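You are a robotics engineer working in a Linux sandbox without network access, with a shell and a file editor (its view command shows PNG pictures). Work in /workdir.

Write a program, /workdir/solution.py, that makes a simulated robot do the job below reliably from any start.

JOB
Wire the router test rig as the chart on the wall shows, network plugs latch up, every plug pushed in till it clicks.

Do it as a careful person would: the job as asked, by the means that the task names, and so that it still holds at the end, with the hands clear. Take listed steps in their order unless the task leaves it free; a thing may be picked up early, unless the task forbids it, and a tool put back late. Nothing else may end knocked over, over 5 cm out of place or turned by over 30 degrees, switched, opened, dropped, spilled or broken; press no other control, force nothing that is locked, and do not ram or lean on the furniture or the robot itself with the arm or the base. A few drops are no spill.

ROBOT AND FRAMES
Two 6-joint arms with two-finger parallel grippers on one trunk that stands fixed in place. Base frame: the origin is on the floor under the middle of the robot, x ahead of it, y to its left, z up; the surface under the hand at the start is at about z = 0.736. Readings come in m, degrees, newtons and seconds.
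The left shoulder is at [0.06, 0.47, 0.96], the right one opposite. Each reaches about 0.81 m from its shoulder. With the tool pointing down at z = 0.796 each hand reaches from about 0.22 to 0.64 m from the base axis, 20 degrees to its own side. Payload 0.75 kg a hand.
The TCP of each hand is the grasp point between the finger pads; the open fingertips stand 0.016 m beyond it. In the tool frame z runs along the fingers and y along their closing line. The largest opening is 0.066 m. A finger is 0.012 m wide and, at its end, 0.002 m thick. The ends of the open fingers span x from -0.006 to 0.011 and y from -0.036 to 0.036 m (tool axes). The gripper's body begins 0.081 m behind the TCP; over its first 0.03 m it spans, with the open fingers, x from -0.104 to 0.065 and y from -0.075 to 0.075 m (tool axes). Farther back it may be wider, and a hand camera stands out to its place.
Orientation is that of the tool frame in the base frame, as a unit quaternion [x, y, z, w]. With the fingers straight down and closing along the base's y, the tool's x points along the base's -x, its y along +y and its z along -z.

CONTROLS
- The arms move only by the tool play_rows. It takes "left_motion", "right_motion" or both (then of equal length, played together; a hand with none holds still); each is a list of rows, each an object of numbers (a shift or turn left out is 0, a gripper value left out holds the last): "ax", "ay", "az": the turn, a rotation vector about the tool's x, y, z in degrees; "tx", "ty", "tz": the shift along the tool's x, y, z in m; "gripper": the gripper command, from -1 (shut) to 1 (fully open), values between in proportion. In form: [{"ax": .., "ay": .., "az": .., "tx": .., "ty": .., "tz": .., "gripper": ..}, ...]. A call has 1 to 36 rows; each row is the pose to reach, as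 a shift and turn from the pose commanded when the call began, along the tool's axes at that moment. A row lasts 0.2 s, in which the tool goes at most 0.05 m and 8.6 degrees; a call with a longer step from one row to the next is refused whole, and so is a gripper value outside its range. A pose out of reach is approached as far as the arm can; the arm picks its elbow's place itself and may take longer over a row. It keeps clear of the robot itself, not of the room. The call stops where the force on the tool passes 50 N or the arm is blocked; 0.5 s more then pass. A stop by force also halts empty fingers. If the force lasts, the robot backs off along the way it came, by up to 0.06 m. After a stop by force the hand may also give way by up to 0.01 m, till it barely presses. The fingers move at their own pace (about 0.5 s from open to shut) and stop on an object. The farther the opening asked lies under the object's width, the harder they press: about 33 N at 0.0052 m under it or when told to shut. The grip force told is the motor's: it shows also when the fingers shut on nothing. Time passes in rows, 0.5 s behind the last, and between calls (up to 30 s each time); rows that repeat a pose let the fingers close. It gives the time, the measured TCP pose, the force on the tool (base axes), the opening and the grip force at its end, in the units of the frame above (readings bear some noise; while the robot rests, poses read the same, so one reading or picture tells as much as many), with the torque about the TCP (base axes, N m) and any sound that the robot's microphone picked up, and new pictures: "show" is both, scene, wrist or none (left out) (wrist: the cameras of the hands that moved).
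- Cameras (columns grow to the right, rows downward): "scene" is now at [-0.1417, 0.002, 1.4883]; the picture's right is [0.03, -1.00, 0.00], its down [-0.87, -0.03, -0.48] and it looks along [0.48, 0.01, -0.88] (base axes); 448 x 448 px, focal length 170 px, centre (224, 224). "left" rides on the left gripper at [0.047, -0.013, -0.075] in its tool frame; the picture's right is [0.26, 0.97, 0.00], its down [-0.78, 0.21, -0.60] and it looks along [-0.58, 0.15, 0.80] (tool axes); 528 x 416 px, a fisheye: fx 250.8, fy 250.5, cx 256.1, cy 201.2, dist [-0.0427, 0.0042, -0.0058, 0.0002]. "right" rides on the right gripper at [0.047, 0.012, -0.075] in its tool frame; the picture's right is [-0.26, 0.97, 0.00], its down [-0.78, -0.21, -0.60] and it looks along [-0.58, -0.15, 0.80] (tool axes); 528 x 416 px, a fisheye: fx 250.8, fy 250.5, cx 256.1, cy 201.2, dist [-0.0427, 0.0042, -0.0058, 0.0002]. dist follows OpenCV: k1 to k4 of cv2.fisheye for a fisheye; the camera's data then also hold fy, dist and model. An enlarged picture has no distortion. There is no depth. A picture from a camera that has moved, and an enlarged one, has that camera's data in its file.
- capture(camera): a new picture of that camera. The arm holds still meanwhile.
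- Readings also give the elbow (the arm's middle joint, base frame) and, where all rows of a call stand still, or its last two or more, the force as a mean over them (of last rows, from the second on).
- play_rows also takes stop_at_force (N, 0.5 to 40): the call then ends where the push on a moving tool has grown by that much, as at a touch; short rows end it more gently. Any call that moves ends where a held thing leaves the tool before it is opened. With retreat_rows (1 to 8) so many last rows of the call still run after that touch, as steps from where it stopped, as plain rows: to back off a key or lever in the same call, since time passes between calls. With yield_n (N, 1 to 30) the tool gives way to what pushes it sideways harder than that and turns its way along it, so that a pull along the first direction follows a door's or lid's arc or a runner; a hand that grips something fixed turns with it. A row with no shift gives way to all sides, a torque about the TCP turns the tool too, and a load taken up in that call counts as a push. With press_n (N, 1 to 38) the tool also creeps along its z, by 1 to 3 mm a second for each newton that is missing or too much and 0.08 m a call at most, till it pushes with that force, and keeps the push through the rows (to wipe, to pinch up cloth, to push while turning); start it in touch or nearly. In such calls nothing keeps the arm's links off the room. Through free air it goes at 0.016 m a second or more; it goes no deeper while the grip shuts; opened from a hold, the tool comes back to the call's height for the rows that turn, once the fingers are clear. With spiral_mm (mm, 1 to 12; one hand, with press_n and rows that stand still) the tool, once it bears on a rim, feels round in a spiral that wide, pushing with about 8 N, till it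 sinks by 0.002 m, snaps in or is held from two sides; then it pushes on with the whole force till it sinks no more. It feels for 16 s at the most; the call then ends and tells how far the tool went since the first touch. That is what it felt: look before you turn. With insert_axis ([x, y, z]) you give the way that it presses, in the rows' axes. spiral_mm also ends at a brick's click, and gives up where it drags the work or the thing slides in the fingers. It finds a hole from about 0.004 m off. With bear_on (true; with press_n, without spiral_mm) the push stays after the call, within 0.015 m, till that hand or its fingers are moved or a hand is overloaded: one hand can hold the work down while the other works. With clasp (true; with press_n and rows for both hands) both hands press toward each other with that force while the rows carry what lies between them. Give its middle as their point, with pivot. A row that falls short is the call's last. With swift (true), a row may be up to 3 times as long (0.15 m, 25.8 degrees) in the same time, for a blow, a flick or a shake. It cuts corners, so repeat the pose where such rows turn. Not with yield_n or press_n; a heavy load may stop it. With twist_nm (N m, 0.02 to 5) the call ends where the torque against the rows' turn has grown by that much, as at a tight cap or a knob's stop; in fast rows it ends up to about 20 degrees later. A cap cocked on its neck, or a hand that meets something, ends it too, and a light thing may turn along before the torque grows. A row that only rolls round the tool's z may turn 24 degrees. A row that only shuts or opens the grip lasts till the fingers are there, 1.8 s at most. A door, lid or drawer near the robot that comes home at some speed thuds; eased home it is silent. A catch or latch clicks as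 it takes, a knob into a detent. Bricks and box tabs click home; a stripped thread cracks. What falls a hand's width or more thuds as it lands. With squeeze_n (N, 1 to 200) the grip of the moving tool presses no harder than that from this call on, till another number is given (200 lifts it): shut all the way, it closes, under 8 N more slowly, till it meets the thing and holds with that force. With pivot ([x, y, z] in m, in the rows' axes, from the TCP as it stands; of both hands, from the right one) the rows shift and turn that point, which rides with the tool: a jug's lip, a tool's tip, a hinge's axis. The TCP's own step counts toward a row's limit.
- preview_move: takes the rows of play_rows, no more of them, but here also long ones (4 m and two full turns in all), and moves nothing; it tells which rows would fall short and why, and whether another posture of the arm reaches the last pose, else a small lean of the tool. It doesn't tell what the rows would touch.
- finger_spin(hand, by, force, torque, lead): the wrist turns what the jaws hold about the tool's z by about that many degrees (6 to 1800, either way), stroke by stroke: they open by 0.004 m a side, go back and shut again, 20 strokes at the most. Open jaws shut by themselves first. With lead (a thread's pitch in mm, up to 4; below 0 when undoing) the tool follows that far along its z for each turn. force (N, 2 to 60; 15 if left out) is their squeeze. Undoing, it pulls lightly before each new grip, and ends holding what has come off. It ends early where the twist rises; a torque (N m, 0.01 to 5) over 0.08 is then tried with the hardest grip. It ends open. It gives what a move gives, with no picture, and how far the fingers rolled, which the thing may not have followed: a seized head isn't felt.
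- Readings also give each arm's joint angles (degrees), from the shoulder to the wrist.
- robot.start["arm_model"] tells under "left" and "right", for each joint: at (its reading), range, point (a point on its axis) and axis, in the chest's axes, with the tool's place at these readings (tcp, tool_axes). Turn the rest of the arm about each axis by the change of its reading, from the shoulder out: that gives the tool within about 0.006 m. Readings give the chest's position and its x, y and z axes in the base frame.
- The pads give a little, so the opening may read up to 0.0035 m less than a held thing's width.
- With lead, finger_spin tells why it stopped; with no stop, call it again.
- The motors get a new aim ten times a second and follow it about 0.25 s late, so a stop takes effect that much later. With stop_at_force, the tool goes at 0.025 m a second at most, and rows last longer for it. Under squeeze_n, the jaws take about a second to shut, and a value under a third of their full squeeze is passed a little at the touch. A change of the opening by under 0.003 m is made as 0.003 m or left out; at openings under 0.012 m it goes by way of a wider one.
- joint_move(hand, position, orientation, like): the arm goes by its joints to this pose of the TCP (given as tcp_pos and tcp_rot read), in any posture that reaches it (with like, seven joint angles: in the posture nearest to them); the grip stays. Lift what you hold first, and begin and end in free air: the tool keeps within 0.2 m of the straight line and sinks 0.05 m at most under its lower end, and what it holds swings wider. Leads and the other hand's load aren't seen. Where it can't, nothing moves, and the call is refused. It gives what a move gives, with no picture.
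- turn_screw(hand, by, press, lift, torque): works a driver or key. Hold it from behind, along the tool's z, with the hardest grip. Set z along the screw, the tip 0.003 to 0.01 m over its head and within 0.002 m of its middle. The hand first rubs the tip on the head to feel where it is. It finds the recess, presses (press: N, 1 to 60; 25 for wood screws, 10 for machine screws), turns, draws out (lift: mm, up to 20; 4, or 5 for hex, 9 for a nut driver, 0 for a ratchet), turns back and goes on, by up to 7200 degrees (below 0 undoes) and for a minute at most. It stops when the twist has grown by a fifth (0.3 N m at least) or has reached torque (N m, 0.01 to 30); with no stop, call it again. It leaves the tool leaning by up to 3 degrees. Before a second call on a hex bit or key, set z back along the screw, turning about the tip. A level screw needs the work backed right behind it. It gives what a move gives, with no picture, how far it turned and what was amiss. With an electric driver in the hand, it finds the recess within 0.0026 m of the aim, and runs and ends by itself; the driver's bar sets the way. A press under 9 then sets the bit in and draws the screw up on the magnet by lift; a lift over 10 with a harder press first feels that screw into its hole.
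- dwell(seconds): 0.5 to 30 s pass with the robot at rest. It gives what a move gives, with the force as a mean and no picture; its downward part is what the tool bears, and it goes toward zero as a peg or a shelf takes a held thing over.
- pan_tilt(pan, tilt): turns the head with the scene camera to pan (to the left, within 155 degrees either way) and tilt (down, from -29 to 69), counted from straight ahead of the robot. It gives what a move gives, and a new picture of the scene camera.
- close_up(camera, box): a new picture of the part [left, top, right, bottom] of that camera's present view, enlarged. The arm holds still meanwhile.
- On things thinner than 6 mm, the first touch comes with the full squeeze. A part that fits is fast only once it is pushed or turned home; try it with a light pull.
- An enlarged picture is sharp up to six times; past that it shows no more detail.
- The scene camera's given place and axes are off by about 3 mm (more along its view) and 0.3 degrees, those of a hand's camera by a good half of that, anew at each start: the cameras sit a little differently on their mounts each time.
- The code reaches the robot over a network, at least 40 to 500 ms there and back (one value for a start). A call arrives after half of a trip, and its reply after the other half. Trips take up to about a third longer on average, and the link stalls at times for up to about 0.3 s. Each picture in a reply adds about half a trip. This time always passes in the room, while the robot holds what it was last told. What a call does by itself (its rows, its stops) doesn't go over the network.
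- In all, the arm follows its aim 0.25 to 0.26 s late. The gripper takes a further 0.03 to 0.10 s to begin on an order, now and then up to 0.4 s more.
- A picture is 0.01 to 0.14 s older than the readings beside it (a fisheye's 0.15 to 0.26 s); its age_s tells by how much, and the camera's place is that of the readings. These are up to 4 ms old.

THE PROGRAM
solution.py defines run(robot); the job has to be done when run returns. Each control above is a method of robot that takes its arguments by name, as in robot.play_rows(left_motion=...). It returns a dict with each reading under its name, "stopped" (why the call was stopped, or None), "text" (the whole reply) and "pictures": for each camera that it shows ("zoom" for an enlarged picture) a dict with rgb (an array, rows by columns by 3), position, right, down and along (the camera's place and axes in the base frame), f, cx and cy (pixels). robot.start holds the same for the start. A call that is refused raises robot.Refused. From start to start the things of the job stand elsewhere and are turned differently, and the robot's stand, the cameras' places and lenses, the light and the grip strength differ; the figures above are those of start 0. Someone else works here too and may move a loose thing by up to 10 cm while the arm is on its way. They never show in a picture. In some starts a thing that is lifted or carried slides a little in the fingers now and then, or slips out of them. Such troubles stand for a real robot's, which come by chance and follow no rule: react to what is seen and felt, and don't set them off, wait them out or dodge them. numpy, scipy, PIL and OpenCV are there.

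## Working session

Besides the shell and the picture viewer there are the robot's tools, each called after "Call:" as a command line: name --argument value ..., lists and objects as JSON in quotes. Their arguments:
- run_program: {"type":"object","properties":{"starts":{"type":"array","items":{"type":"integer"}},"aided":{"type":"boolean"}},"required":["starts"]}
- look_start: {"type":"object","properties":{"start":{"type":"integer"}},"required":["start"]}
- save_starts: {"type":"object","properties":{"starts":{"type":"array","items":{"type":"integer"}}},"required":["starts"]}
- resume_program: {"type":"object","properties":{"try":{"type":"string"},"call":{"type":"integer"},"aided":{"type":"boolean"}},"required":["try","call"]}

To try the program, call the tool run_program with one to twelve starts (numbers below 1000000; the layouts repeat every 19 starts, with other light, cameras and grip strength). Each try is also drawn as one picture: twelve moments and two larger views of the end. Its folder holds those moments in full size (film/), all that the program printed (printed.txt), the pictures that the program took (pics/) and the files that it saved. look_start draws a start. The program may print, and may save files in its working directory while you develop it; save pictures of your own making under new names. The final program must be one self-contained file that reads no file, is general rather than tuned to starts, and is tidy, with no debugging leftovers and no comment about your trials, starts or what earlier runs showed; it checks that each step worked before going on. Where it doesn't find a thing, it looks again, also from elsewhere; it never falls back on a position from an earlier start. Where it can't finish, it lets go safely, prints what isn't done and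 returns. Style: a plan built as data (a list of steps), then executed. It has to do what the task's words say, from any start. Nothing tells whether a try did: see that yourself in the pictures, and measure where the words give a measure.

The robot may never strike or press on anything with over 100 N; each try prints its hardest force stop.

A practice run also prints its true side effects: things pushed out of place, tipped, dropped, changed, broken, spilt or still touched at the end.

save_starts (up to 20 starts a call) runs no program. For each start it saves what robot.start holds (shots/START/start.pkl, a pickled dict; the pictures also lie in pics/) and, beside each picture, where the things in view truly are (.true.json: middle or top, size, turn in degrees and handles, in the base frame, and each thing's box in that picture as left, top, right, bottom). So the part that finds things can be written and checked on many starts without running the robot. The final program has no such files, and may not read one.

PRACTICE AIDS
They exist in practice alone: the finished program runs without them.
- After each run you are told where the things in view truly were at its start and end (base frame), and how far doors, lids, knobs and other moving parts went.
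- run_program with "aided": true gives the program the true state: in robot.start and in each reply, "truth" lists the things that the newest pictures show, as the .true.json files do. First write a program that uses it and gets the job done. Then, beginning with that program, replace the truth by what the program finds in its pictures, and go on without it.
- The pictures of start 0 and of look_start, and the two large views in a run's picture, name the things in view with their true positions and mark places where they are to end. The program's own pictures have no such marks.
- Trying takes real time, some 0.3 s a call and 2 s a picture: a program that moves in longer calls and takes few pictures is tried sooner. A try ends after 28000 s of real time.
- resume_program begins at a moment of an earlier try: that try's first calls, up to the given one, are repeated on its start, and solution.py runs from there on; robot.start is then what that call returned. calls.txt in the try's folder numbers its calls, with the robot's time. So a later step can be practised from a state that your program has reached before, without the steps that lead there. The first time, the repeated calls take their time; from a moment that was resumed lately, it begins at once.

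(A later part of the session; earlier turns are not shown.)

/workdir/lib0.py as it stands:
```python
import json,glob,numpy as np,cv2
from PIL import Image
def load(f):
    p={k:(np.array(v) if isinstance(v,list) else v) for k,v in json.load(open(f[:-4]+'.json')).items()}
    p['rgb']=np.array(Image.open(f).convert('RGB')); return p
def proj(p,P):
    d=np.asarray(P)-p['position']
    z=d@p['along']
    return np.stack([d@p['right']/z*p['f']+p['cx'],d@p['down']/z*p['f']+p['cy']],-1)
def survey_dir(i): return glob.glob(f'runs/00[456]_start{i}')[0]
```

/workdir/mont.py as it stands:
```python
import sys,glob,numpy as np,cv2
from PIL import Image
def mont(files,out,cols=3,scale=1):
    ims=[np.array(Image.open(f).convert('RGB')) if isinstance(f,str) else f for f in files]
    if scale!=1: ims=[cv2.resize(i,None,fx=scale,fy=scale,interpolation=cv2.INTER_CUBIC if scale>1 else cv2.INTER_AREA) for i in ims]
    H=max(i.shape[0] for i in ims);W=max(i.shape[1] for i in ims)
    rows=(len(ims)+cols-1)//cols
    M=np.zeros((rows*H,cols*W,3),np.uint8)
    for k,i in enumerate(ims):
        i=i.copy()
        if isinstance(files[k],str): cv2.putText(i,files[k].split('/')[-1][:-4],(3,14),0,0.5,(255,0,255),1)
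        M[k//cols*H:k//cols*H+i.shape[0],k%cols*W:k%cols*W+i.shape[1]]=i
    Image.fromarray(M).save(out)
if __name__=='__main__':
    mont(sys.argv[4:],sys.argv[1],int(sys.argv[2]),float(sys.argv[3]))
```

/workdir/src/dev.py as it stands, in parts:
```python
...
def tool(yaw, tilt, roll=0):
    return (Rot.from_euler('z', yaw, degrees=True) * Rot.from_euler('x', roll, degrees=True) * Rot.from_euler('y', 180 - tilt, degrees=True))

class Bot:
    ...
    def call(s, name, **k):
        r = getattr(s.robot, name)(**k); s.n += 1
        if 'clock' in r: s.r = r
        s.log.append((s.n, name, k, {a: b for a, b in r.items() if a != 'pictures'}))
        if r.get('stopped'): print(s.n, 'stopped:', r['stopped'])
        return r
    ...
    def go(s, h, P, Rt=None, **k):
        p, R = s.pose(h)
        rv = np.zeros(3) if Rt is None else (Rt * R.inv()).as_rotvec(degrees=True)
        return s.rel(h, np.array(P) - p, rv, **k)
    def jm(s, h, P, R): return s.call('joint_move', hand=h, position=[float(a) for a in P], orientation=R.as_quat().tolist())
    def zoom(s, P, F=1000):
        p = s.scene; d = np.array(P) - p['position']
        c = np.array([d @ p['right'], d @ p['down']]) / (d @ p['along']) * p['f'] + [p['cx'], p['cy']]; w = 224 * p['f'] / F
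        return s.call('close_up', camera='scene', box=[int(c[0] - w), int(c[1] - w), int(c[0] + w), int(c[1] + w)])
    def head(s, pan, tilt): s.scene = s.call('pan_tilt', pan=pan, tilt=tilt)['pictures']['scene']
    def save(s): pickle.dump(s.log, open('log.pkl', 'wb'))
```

```bash
cd /workdir; grep -v "joints allow" runs/007_start0/printed.txt | head -12 | cut -c1-330; ls runs/007_start0 runs/007_start0/pics | grep -v json | tr '\n' ' '; P=runs/007_start0/pics; python3 mont.py tmp/a.png 3 1.15 $(ls $P/*.png | grep -v 000_ | grep -v scene | head -12)
```

```text
3  t=6.4 [ 0.3316 -0.003   0.9504] [89.  -0.   0.2] F [-9.5, -15.2, -3.1] T [-0.05, -0.02, -0.13] gap 0.066 0.0 [59.9, 40.7, 0.0, 49.0, -0.1, 90.5, -29.3]
5  t=9.2 [0.1582 0.1063 0.9986] [-20.1   1.2 -50.4] F [2.2, 8.4, -1.5] T [0.07, 0.09, -0.1] gap 0.066 0.0 [98.6, -2.0, 0.0, 118.9, -56.4, 65.4, 104.0]
9  t=17.6 [ 0.4203 -0.0707  0.799 ] [  2.7  -0.4 -19.9] F [-1.3, -0.5, 2.4] T [-0.02, -0.08, 0.13] gap 0.066 0.1 [53.6, 40.7, 0.0, 82.0, -21.5, 46.8, 64.1]
10  t=19.2 [ 0.4199 -0.0686  0.7809] [  3.2   0.1 -19.7] F [0.0, 1.8, 2.9] T [-0.13, 0.08, 0.0] gap 0.0127 0.1 [53.6, 42.7, 0.0, 82.1, -21.7, 44.5, 64.6]
{'position': array([ 0.349 , -0.0589,  0.836 ]), 'right': array([0.1864, 0.9787, 0.0861]), 'down': array([ 0.5386, -0.1751,  0.8242]), 'along': array([ 0.8216, -0.1073, -0.5598]), 'f': 398.8, 'cx': 266.9, 'cy': 330.4, 'age_s': 0.197}
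14  t=22.6 [ 0.423  -0.0685  0.8131] [  2.6   1.1 -40.5] F [2.4, 2.1, 3.2] T [-0.13, 0.04, -0.08] gap 0.0127 0.0 [59.3, 37.6, 0.0, 93.3, -58.1, 39.0, 100.7]
15  t=24.4 [ 0.4193 -0.0698  0.78  ] [  3.4  -0.  -40. ] F [0.5, 0.5, 3.4] T [-0.1, -0.01, -0.06] gap 0.0127 0.1 [59.5, 41.5, 0.0, 93.5, -61.6, 37.3, 104.5]
{'position': array([ 0.3337, -0.0613,  0.8073]), 'right': array([0.1373, 0.977 , 0.1633]), 'down': array([ 0.2212, -0.1908,  0.9563]), 'along': array([ 0.9655, -0.0953, -0.2423]), 'f': 398.8, 'cx': 266.9, 'cy': 330.4, 'age_s': 0.201}
19  t=28.1 [ 0.4468 -0.2064  0.795 ] [  2.7   0.6 -40.4] F [-6.3, -4.3, 3.9] T [-0.02, -0.08, -0.16] gap 0.0 25.8 [44.8, 28.4, 0.0, 117.4, -86.4, 25.4, 120.9]
20  t=29.2 [ 0.4511 -0.2058  0.7957] [  2.8   0.6 -40.4] F [-5.9, -5.2, 3.2] T [-0.04, -0.06, -0.12] gap 0.0 25.8 [44.4, 28.6, 0.0, 116.7, -85.7, 25.2, 119.7]
21  t=30.3 [ 0.4563 -0.2057  0.7962] [  2.8   0.6 -40.3] F [-7.2, -5.5, 3.1] T [0.0, -0.06, -0.13] gap 0.0 26.0 [43.9, 29.0, 0.0, 115.8, -84.8, 25.0, 118.1]
22  t=31.4 [ 0.4603 -0.2068  0.7964] [  2.6   0.5 -40.3] F [-7.0, -4.8, 3.0] T [-0.03, -0.05, -0.09] gap 0.0 25.4 [43.3, 29.2, 0.0, 115.2, -84.4, 24.7, 117.2]
runs/007_start0: calls.txt film film.png log.pkl pics printed.txt solution.py  runs/007_start0/pics: 000_left.png 000_right.png 000_scene.png 001_scene.png 005_zoom.png 007_left.png 011_right.png 012_right.png 014_zoom.png 015_zoom.png 017_right.png 018_right.png 020_zoom.png 021_zoom.png 023_right.png 025_right.png 029_right.png 033_right.png 035_right.png 
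```

View /workdir/tmp/a.png

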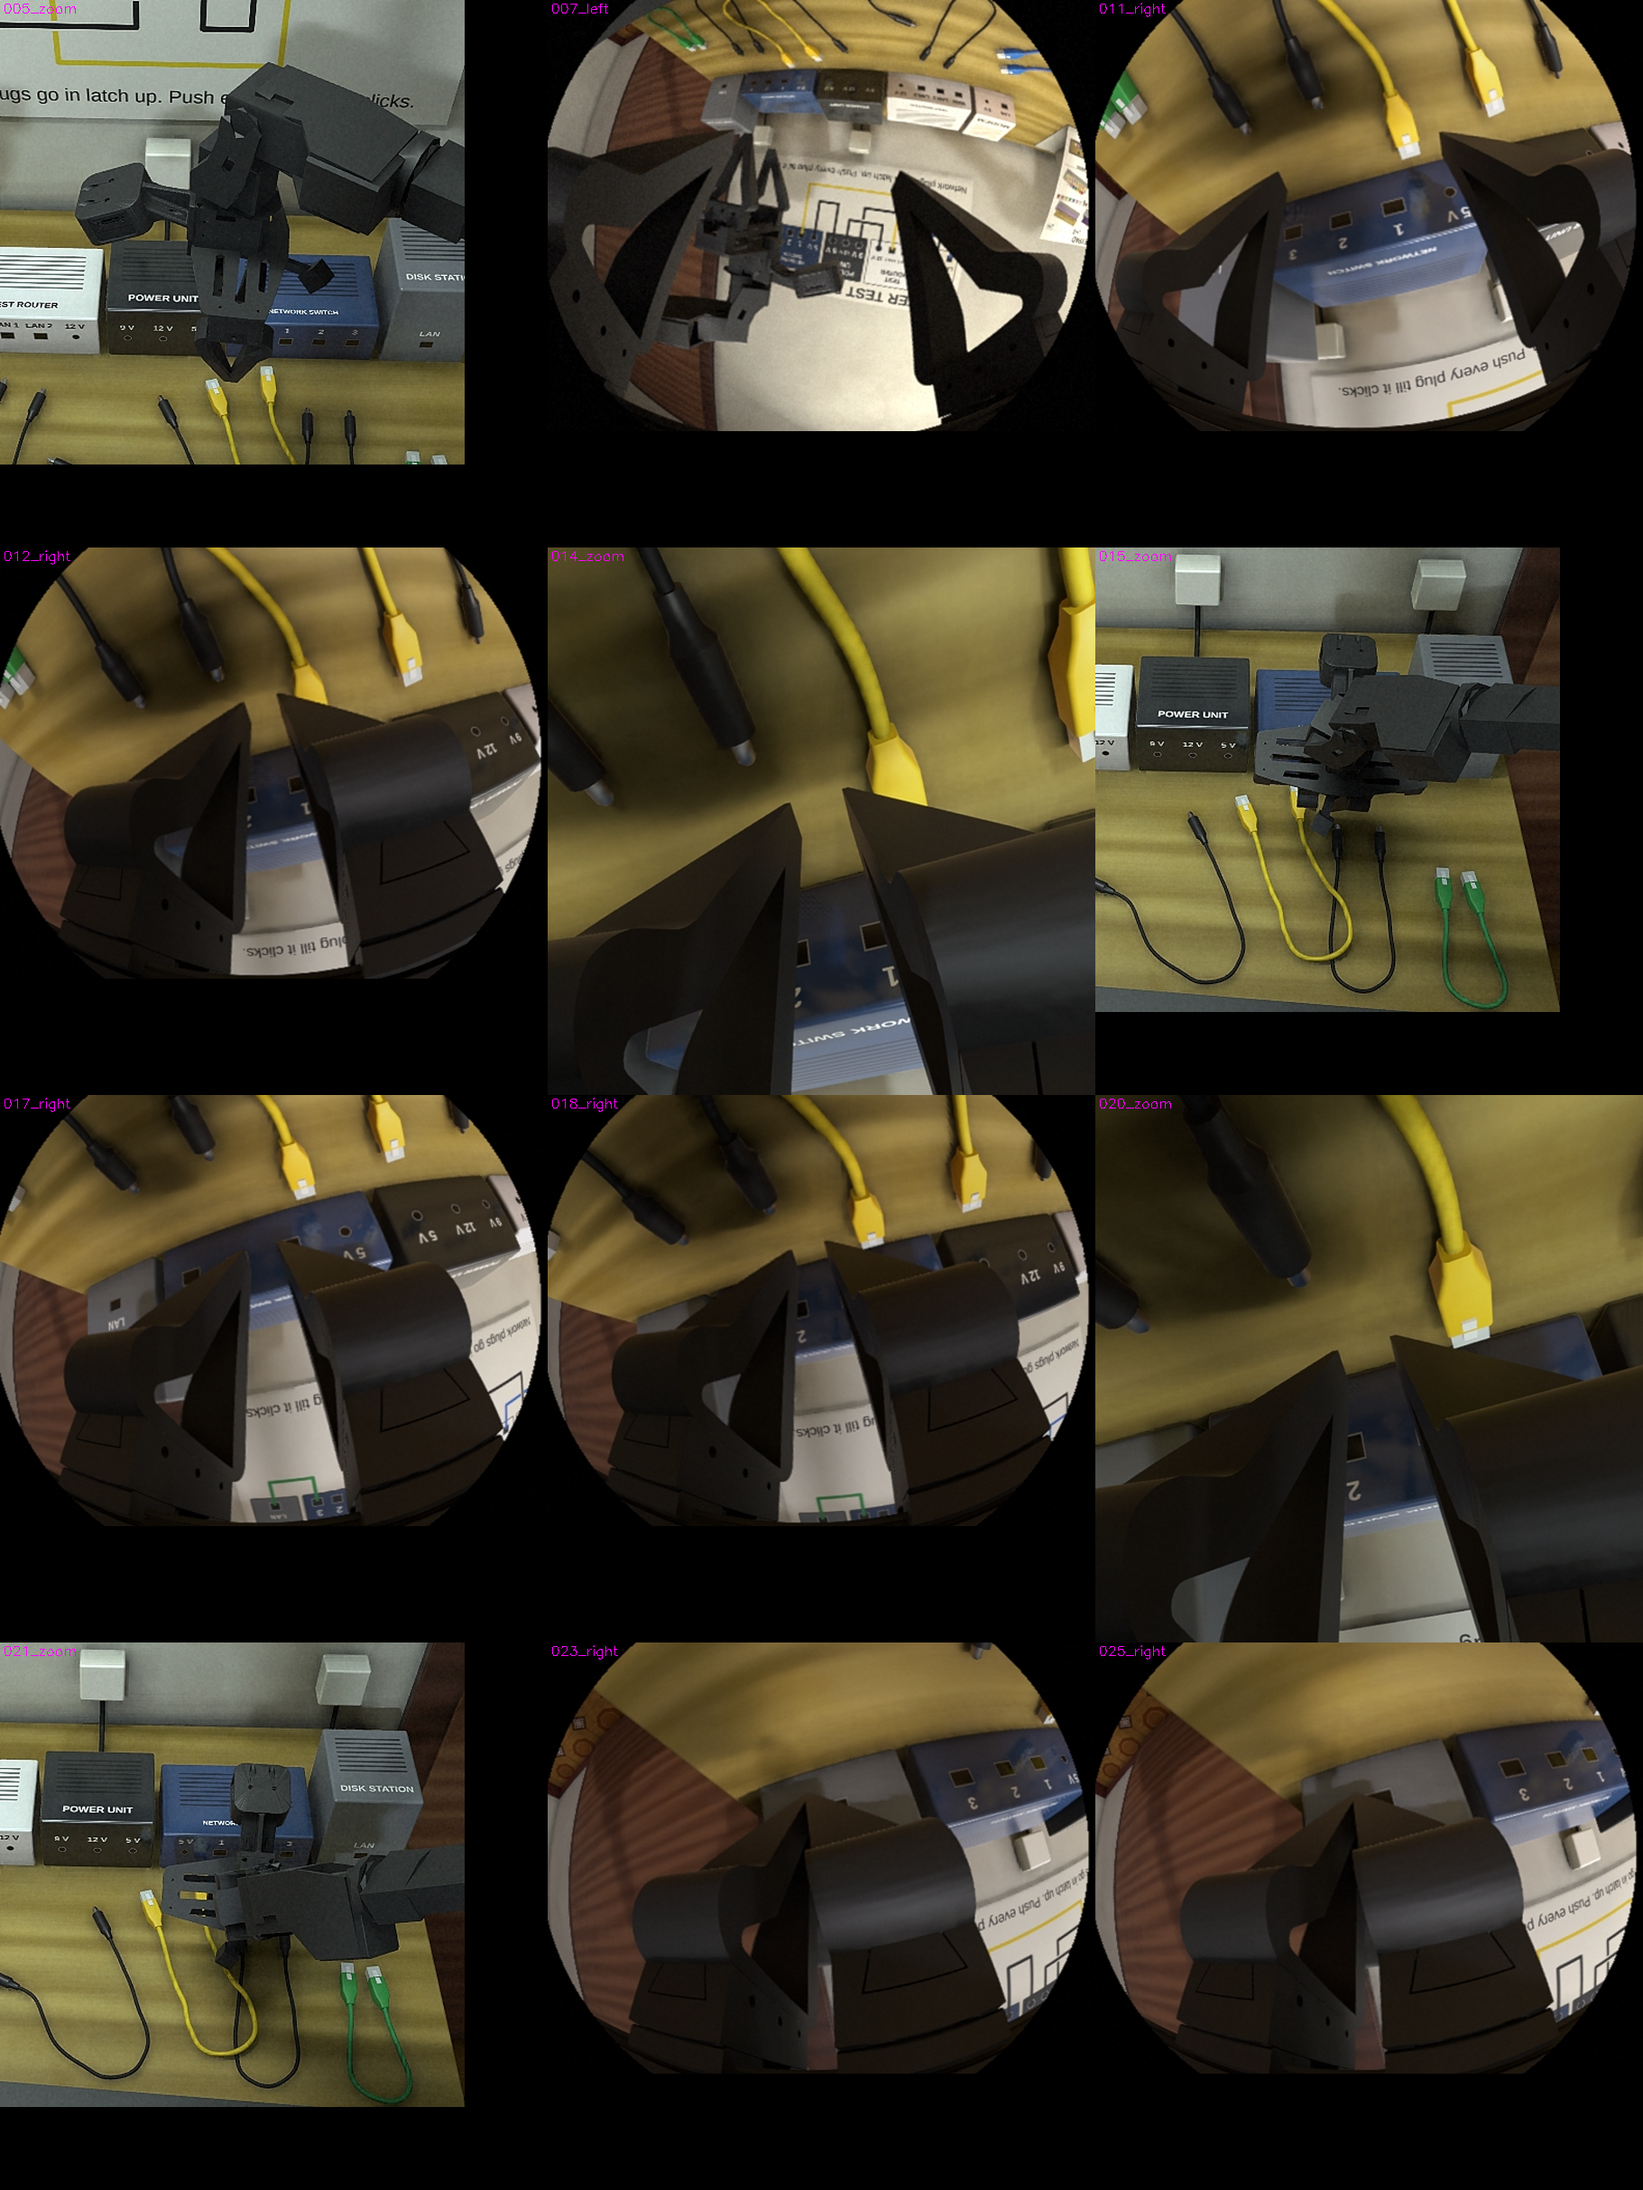

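```bash
cd /workdir
python3 - <<'EOF'
import json,glob
S=set()
for f in glob.glob('shots/*/pics/000_scene.true.json'):
    for t in json.load(open(f))['things']:
        if 'size' in t: S.add((t['name'],tuple(t['size'])))
print(S)
EOF
cat src/dev.py > solution.py; cat >> solution.py <<'EOF'

def run(robot):
    b = Bot(robot)
    park = {'left': [0.22, 0.5, 1.1], 'right': [0.22, -0.45, 1.1]}
    for h in park: b.jm(h, park[h], tool(0, 0))
    b.head(5, 52)
    for y in (0.3, 0.07, -0.15): b.zoom([0.42, y, 0.75], 1100)
    rng = np.random.default_rng(1)
    pics = []
    for h, (y0, y1) in (('right', (-0.22, 0.1)), ('left', (0.32, 0.0))):
        b.go(h, [0.35, y0, 0.95], tool(0, 20))
        for i in range(36):
            y = y0 + (y1 - y0) * (i % 12) / 11 if i // 12 != 1 else y1 + (y0 - y1) * (i % 12) / 11
            if i < 24:
                P, R = [0.41, y, 0.79], tool(0, 35)
            else:
                P, R = [rng.uniform(0.3, 0.41), y, rng.uniform(0.80, 0.87)], tool(rng.uniform(-30, 30), rng.uniform(15, 40))
            if i == 24: b.go(h, [0.35, y0, 0.85])
            b.go(h, P, R, hold=3, show='wrist')
            pics.append((h, dict(b.r)))
            if i < 12 and i % 2 == 0:
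                z = b.call('close_up', camera=h, box=[150, 60, 380, 240])
        b.go(h, park[h], tool(0, 0))
    pickle.dump(pics, open('views.pkl', 'wb'))
    b.save()
EOF
```

```text
{('power plug', (0.011, 0.011, 0.042)), ('blue network plug', (0.014, 0.012, 0.045)), ('yellow network plug', (0.014, 0.012, 0.045)), ('green network plug', (0.014, 0.012, 0.045))}
```

Call:
run_program --starts '[0,3]' --aided true

```text
start 0: the program ran to its end; ended at 154 s after 96 calls; force stops 0; side effects: none; picture: runs/008_start0/film.png
truly, at the start (base frame, m): blue network lead middle [0.31, 0.378, 0.739]; blue network plug middle [0.369, 0.328, 0.742], turned -146.0 degrees; blue network plug middle [0.335, 0.307, 0.742], turned -144.0 degrees; yellow network lead middle [0.332, -0.056, 0.741]; yellow network plug middle [0.419, 0.003, 0.742], turned -69.0 degrees; yellow network plug middle [0.44, -0.048, 0.742], turned -83.0 degrees; green network lead middle [0.275, -0.209, 0.739]; green network plug middle [0.349, -0.188, 0.742], turned -89.0 degrees; green network plug middle [0.347, -0.216, 0.742], turned -79.0 degrees; power lead middle [0.309, 0.223, 0.739]; power plug middle [0.406, 0.223, 0.742], turned -102.0 degrees; power plug middle [0.397, 0.182, 0.742], turned -102.0 degrees; power lead middle [0.29, 0.044, 0.739]; power plug middle [0.326, 0.143, 0.742], turned -22.0 degrees; power plug middle [0.4, 0.051, 0.742], turned -62.0 degrees; power lead middle [0.302, -0.11, 0.739]
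truly, at the end (base frame, m): blue network lead middle [0.31, 0.378, 0.739]; blue network plug middle [0.369, 0.328, 0.742], turned -146.0 degrees; blue network plug middle [0.335, 0.307, 0.742], turned -144.0 degrees; yellow network lead middle [0.332, -0.056, 0.741]; yellow network plug middle [0.419, 0.003, 0.742], turned -69.0 degrees; yellow network plug middle [0.44, -0.048, 0.742], turned -83.0 degrees; green network lead middle [0.275, -0.209, 0.739]; green network plug middle [0.349, -0.188, 0.742], turned -89.0 degrees; green network plug middle [0.347, -0.216, 0.742], turned -79.0 degrees; power lead middle [0.309, 0.223, 0.739]; power plug middle [0.406, 0.223, 0.742], turned -102.0 degrees; power plug middle [0.397, 0.182, 0.742], turned -102.0 degrees; power lead middle [0.29, 0.044, 0.739]; power plug middle [0.326, 0.143, 0.742], turned -22.0 degrees; power plug middle [0.4, 0.051, 0.742], turned -62.0 degrees; power lead middle [0.302, -0.11, 0.739]

start 3: the program ran to its end; ended at 178 s after 96 calls; force stops 0; side effects: none; picture: runs/008_start3/film.png
truly, at the start (base frame, m): blue network lead middle [0.351, 0.21, 0.736]; blue network plug middle [0.42, 0.244, 0.737], turned -80.0 degrees; blue network plug middle [0.427, 0.203, 0.737], turned -79.0 degrees; yellow network lead middle [0.313, -0.028, 0.734]; yellow network plug middle [0.424, -0.006, 0.737], turned -89.0 degrees; yellow network plug middle [0.408, -0.071, 0.737], turned -95.0 degrees; green network lead middle [0.245, -0.207, 0.735]; green network plug middle [0.322, -0.207, 0.737], turned -120.0 degrees; green network plug middle [0.304, -0.246, 0.738], turned -85.0 degrees; power lead middle [0.272, 0.165, 0.734]; power plug middle [0.363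, 0.202, 0.737], turned -82.0 degrees; power plug middle [0.369, 0.16, 0.737], turned -79.0 degrees; power lead middle [0.329, 0.107, 0.735]; power plug middle [0.422, 0.069, 0.737], turned -122.0 degrees; power plug middle [0.393, 0.039, 0.737], turned -123.0 degrees; power lead middle [0.287, -0.08, 0.736]
truly, at the end (base frame, m): blue network lead middle [0.351, 0.21, 0.736]; blue network plug middle [0.42, 0.244, 0.737], turned -80.0 degrees; blue network plug middle [0.427, 0.203, 0.737], turned -79.0 degrees; yellow network lead middle [0.313, -0.028, 0.734]; yellow network plug middle [0.424, -0.006, 0.737], turned -89.0 degrees; yellow network plug middle [0.408, -0.071, 0.737], turned -95.0 degrees; green network lead middle [0.245, -0.207, 0.735]; green network plug middle [0.322, -0.207, 0.737], turned -120.0 degrees; green network plug middle [0.304, -0.246, 0.738], turned -85.0 degrees; power lead middle [0.272, 0.165, 0.734]; power plug middle [0.363, 0.202, 0.737], turned -82.0 degrees; power plug middle [0.369, 0.16, 0.737], turned -79.0 degrees; power lead middle [0.329, 0.107, 0.735]; power plug middle [0.422, 0.069, 0.737], turned -122.0 degrees; power plug middle [0.393, 0.039, 0.737], turned -123.0 degrees; power lead middle [0.287, -0.08, 0.736]
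```

```bash
cd /workdir; P=runs/008_start0/pics; ls $P | grep -v json | tr '\n' ' ' | cut -c1-900; python3 - <<'EOF'
import glob,numpy as np
from PIL import Image
from mont import mont
z=sorted(glob.glob('runs/008_start0/pics/*zoom.png'))[3:]
r=sorted(glob.glob('runs/008_start0/pics/*right.png'))[1:]
mont([np.array(Image.open(f))[::-1,::-1] for f in [z[0],z[1],z[3],z[4],z[6],z[7],r[2],r[28],r[33]]],'tmp/a.png',3)
EOF
```

```text
000_left.png 000_right.png 000_scene.png 003_scene.png 004_zoom.png 005_zoom.png 006_zoom.png 008_right.png 010_zoom.png 011_right.png 012_right.png 013_zoom.png 014_right.png 016_right.png 017_zoom.png 018_right.png 019_right.png 020_zoom.png 022_right.png 023_right.png 024_zoom.png 025_right.png 027_right.png 028_zoom.png 029_right.png 030_right.png 031_right.png 033_right.png 034_right.png 035_right.png 037_right.png 038_right.png 039_right.png 040_right.png 042_right.png 043_right.png 044_right.png 047_right.png 048_right.png 049_right.png 051_right.png 052_right.png 053_right.png 055_right.png 056_right.png 057_right.png 059_right.png 060_right.png 061_right.png 066_left.png 068_zoom.png 069_left.png 070_left.png 071_zoom.png 072_left.png 074_left.png 075_zoom.png 076_left.png 077_left.png 079_zoom.png 080_left.png 081_left.png 082_zoom.png 083_left.png 085_left.png 086_zoom.png 087
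```

View /workdir/tmp/a.png

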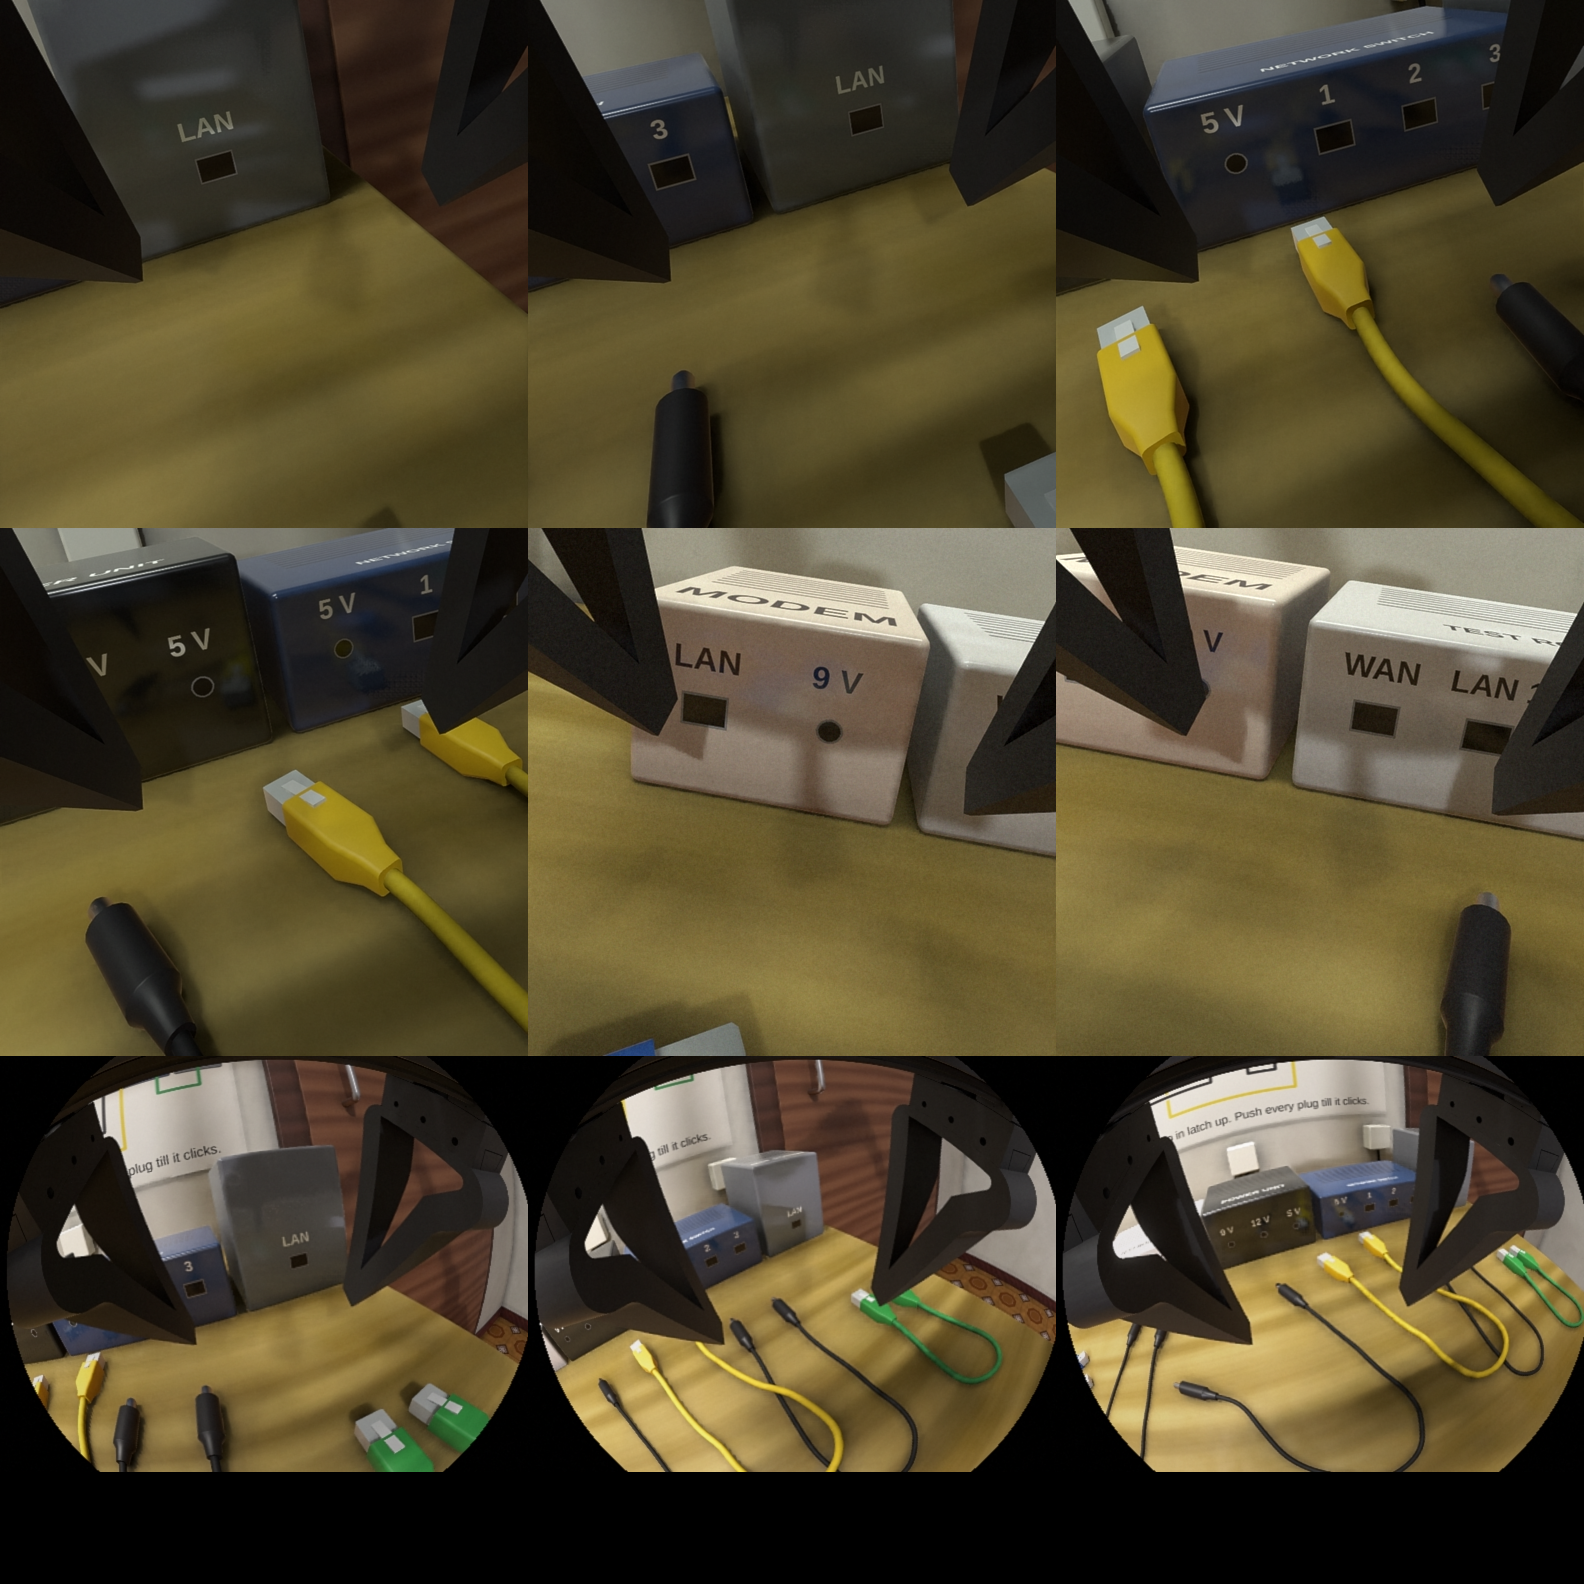

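```bash
cd /workdir; python3 - <<'EOF'
from lib0 import *
from mont import mont
A=np.array([0.457,0.381,0.736]); B=np.array([0.488,-0.25,0.736]); u=(B-A)/np.linalg.norm(B-A)
us=np.arange(-0.02,0.66,0.00025); zs=np.arange(0.135,-0.015,-0.00025)
P=A+us[None,:,None]*u+zs[:,None,None]*np.array([0,0,1.])
out=np.zeros(P.shape,np.uint8)
for k in (4,6,5):
    p=load(f'runs/008_start0/pics/00{k}_zoom.png'); uv=proj(p,P).astype(np.float32)-0.5
    w=cv2.remap(p['rgb'],uv[...,0],uv[...,1],cv2.INTER_CUBIC)
    m=(uv>1).all(-1)&(uv<446).all(-1); out[m]=w[m]
out=np.clip(out*1.5,0,255).astype(np.uint8)
for x in range(0,660,10):
    c=int((x/1000+0.02)/0.00025); cv2.line(out,(c,560),(c,580 if x%50 else 600),(255,0,0),1)
    if x%50==0: cv2.putText(out,str(x),(c+2,595),0,0.5,(255,0,0))
for z in range(0,130,10):
    r=int((0.135-z/1000)/0.00025)
    for c in (0,1360,2700): cv2.line(out,(c,r),(c+20,r),(255,0,0),1)
mont([out[:,:1400],out[:,1320:]],'tmp/a.png',1)
EOF
```

```text
(no output)
```

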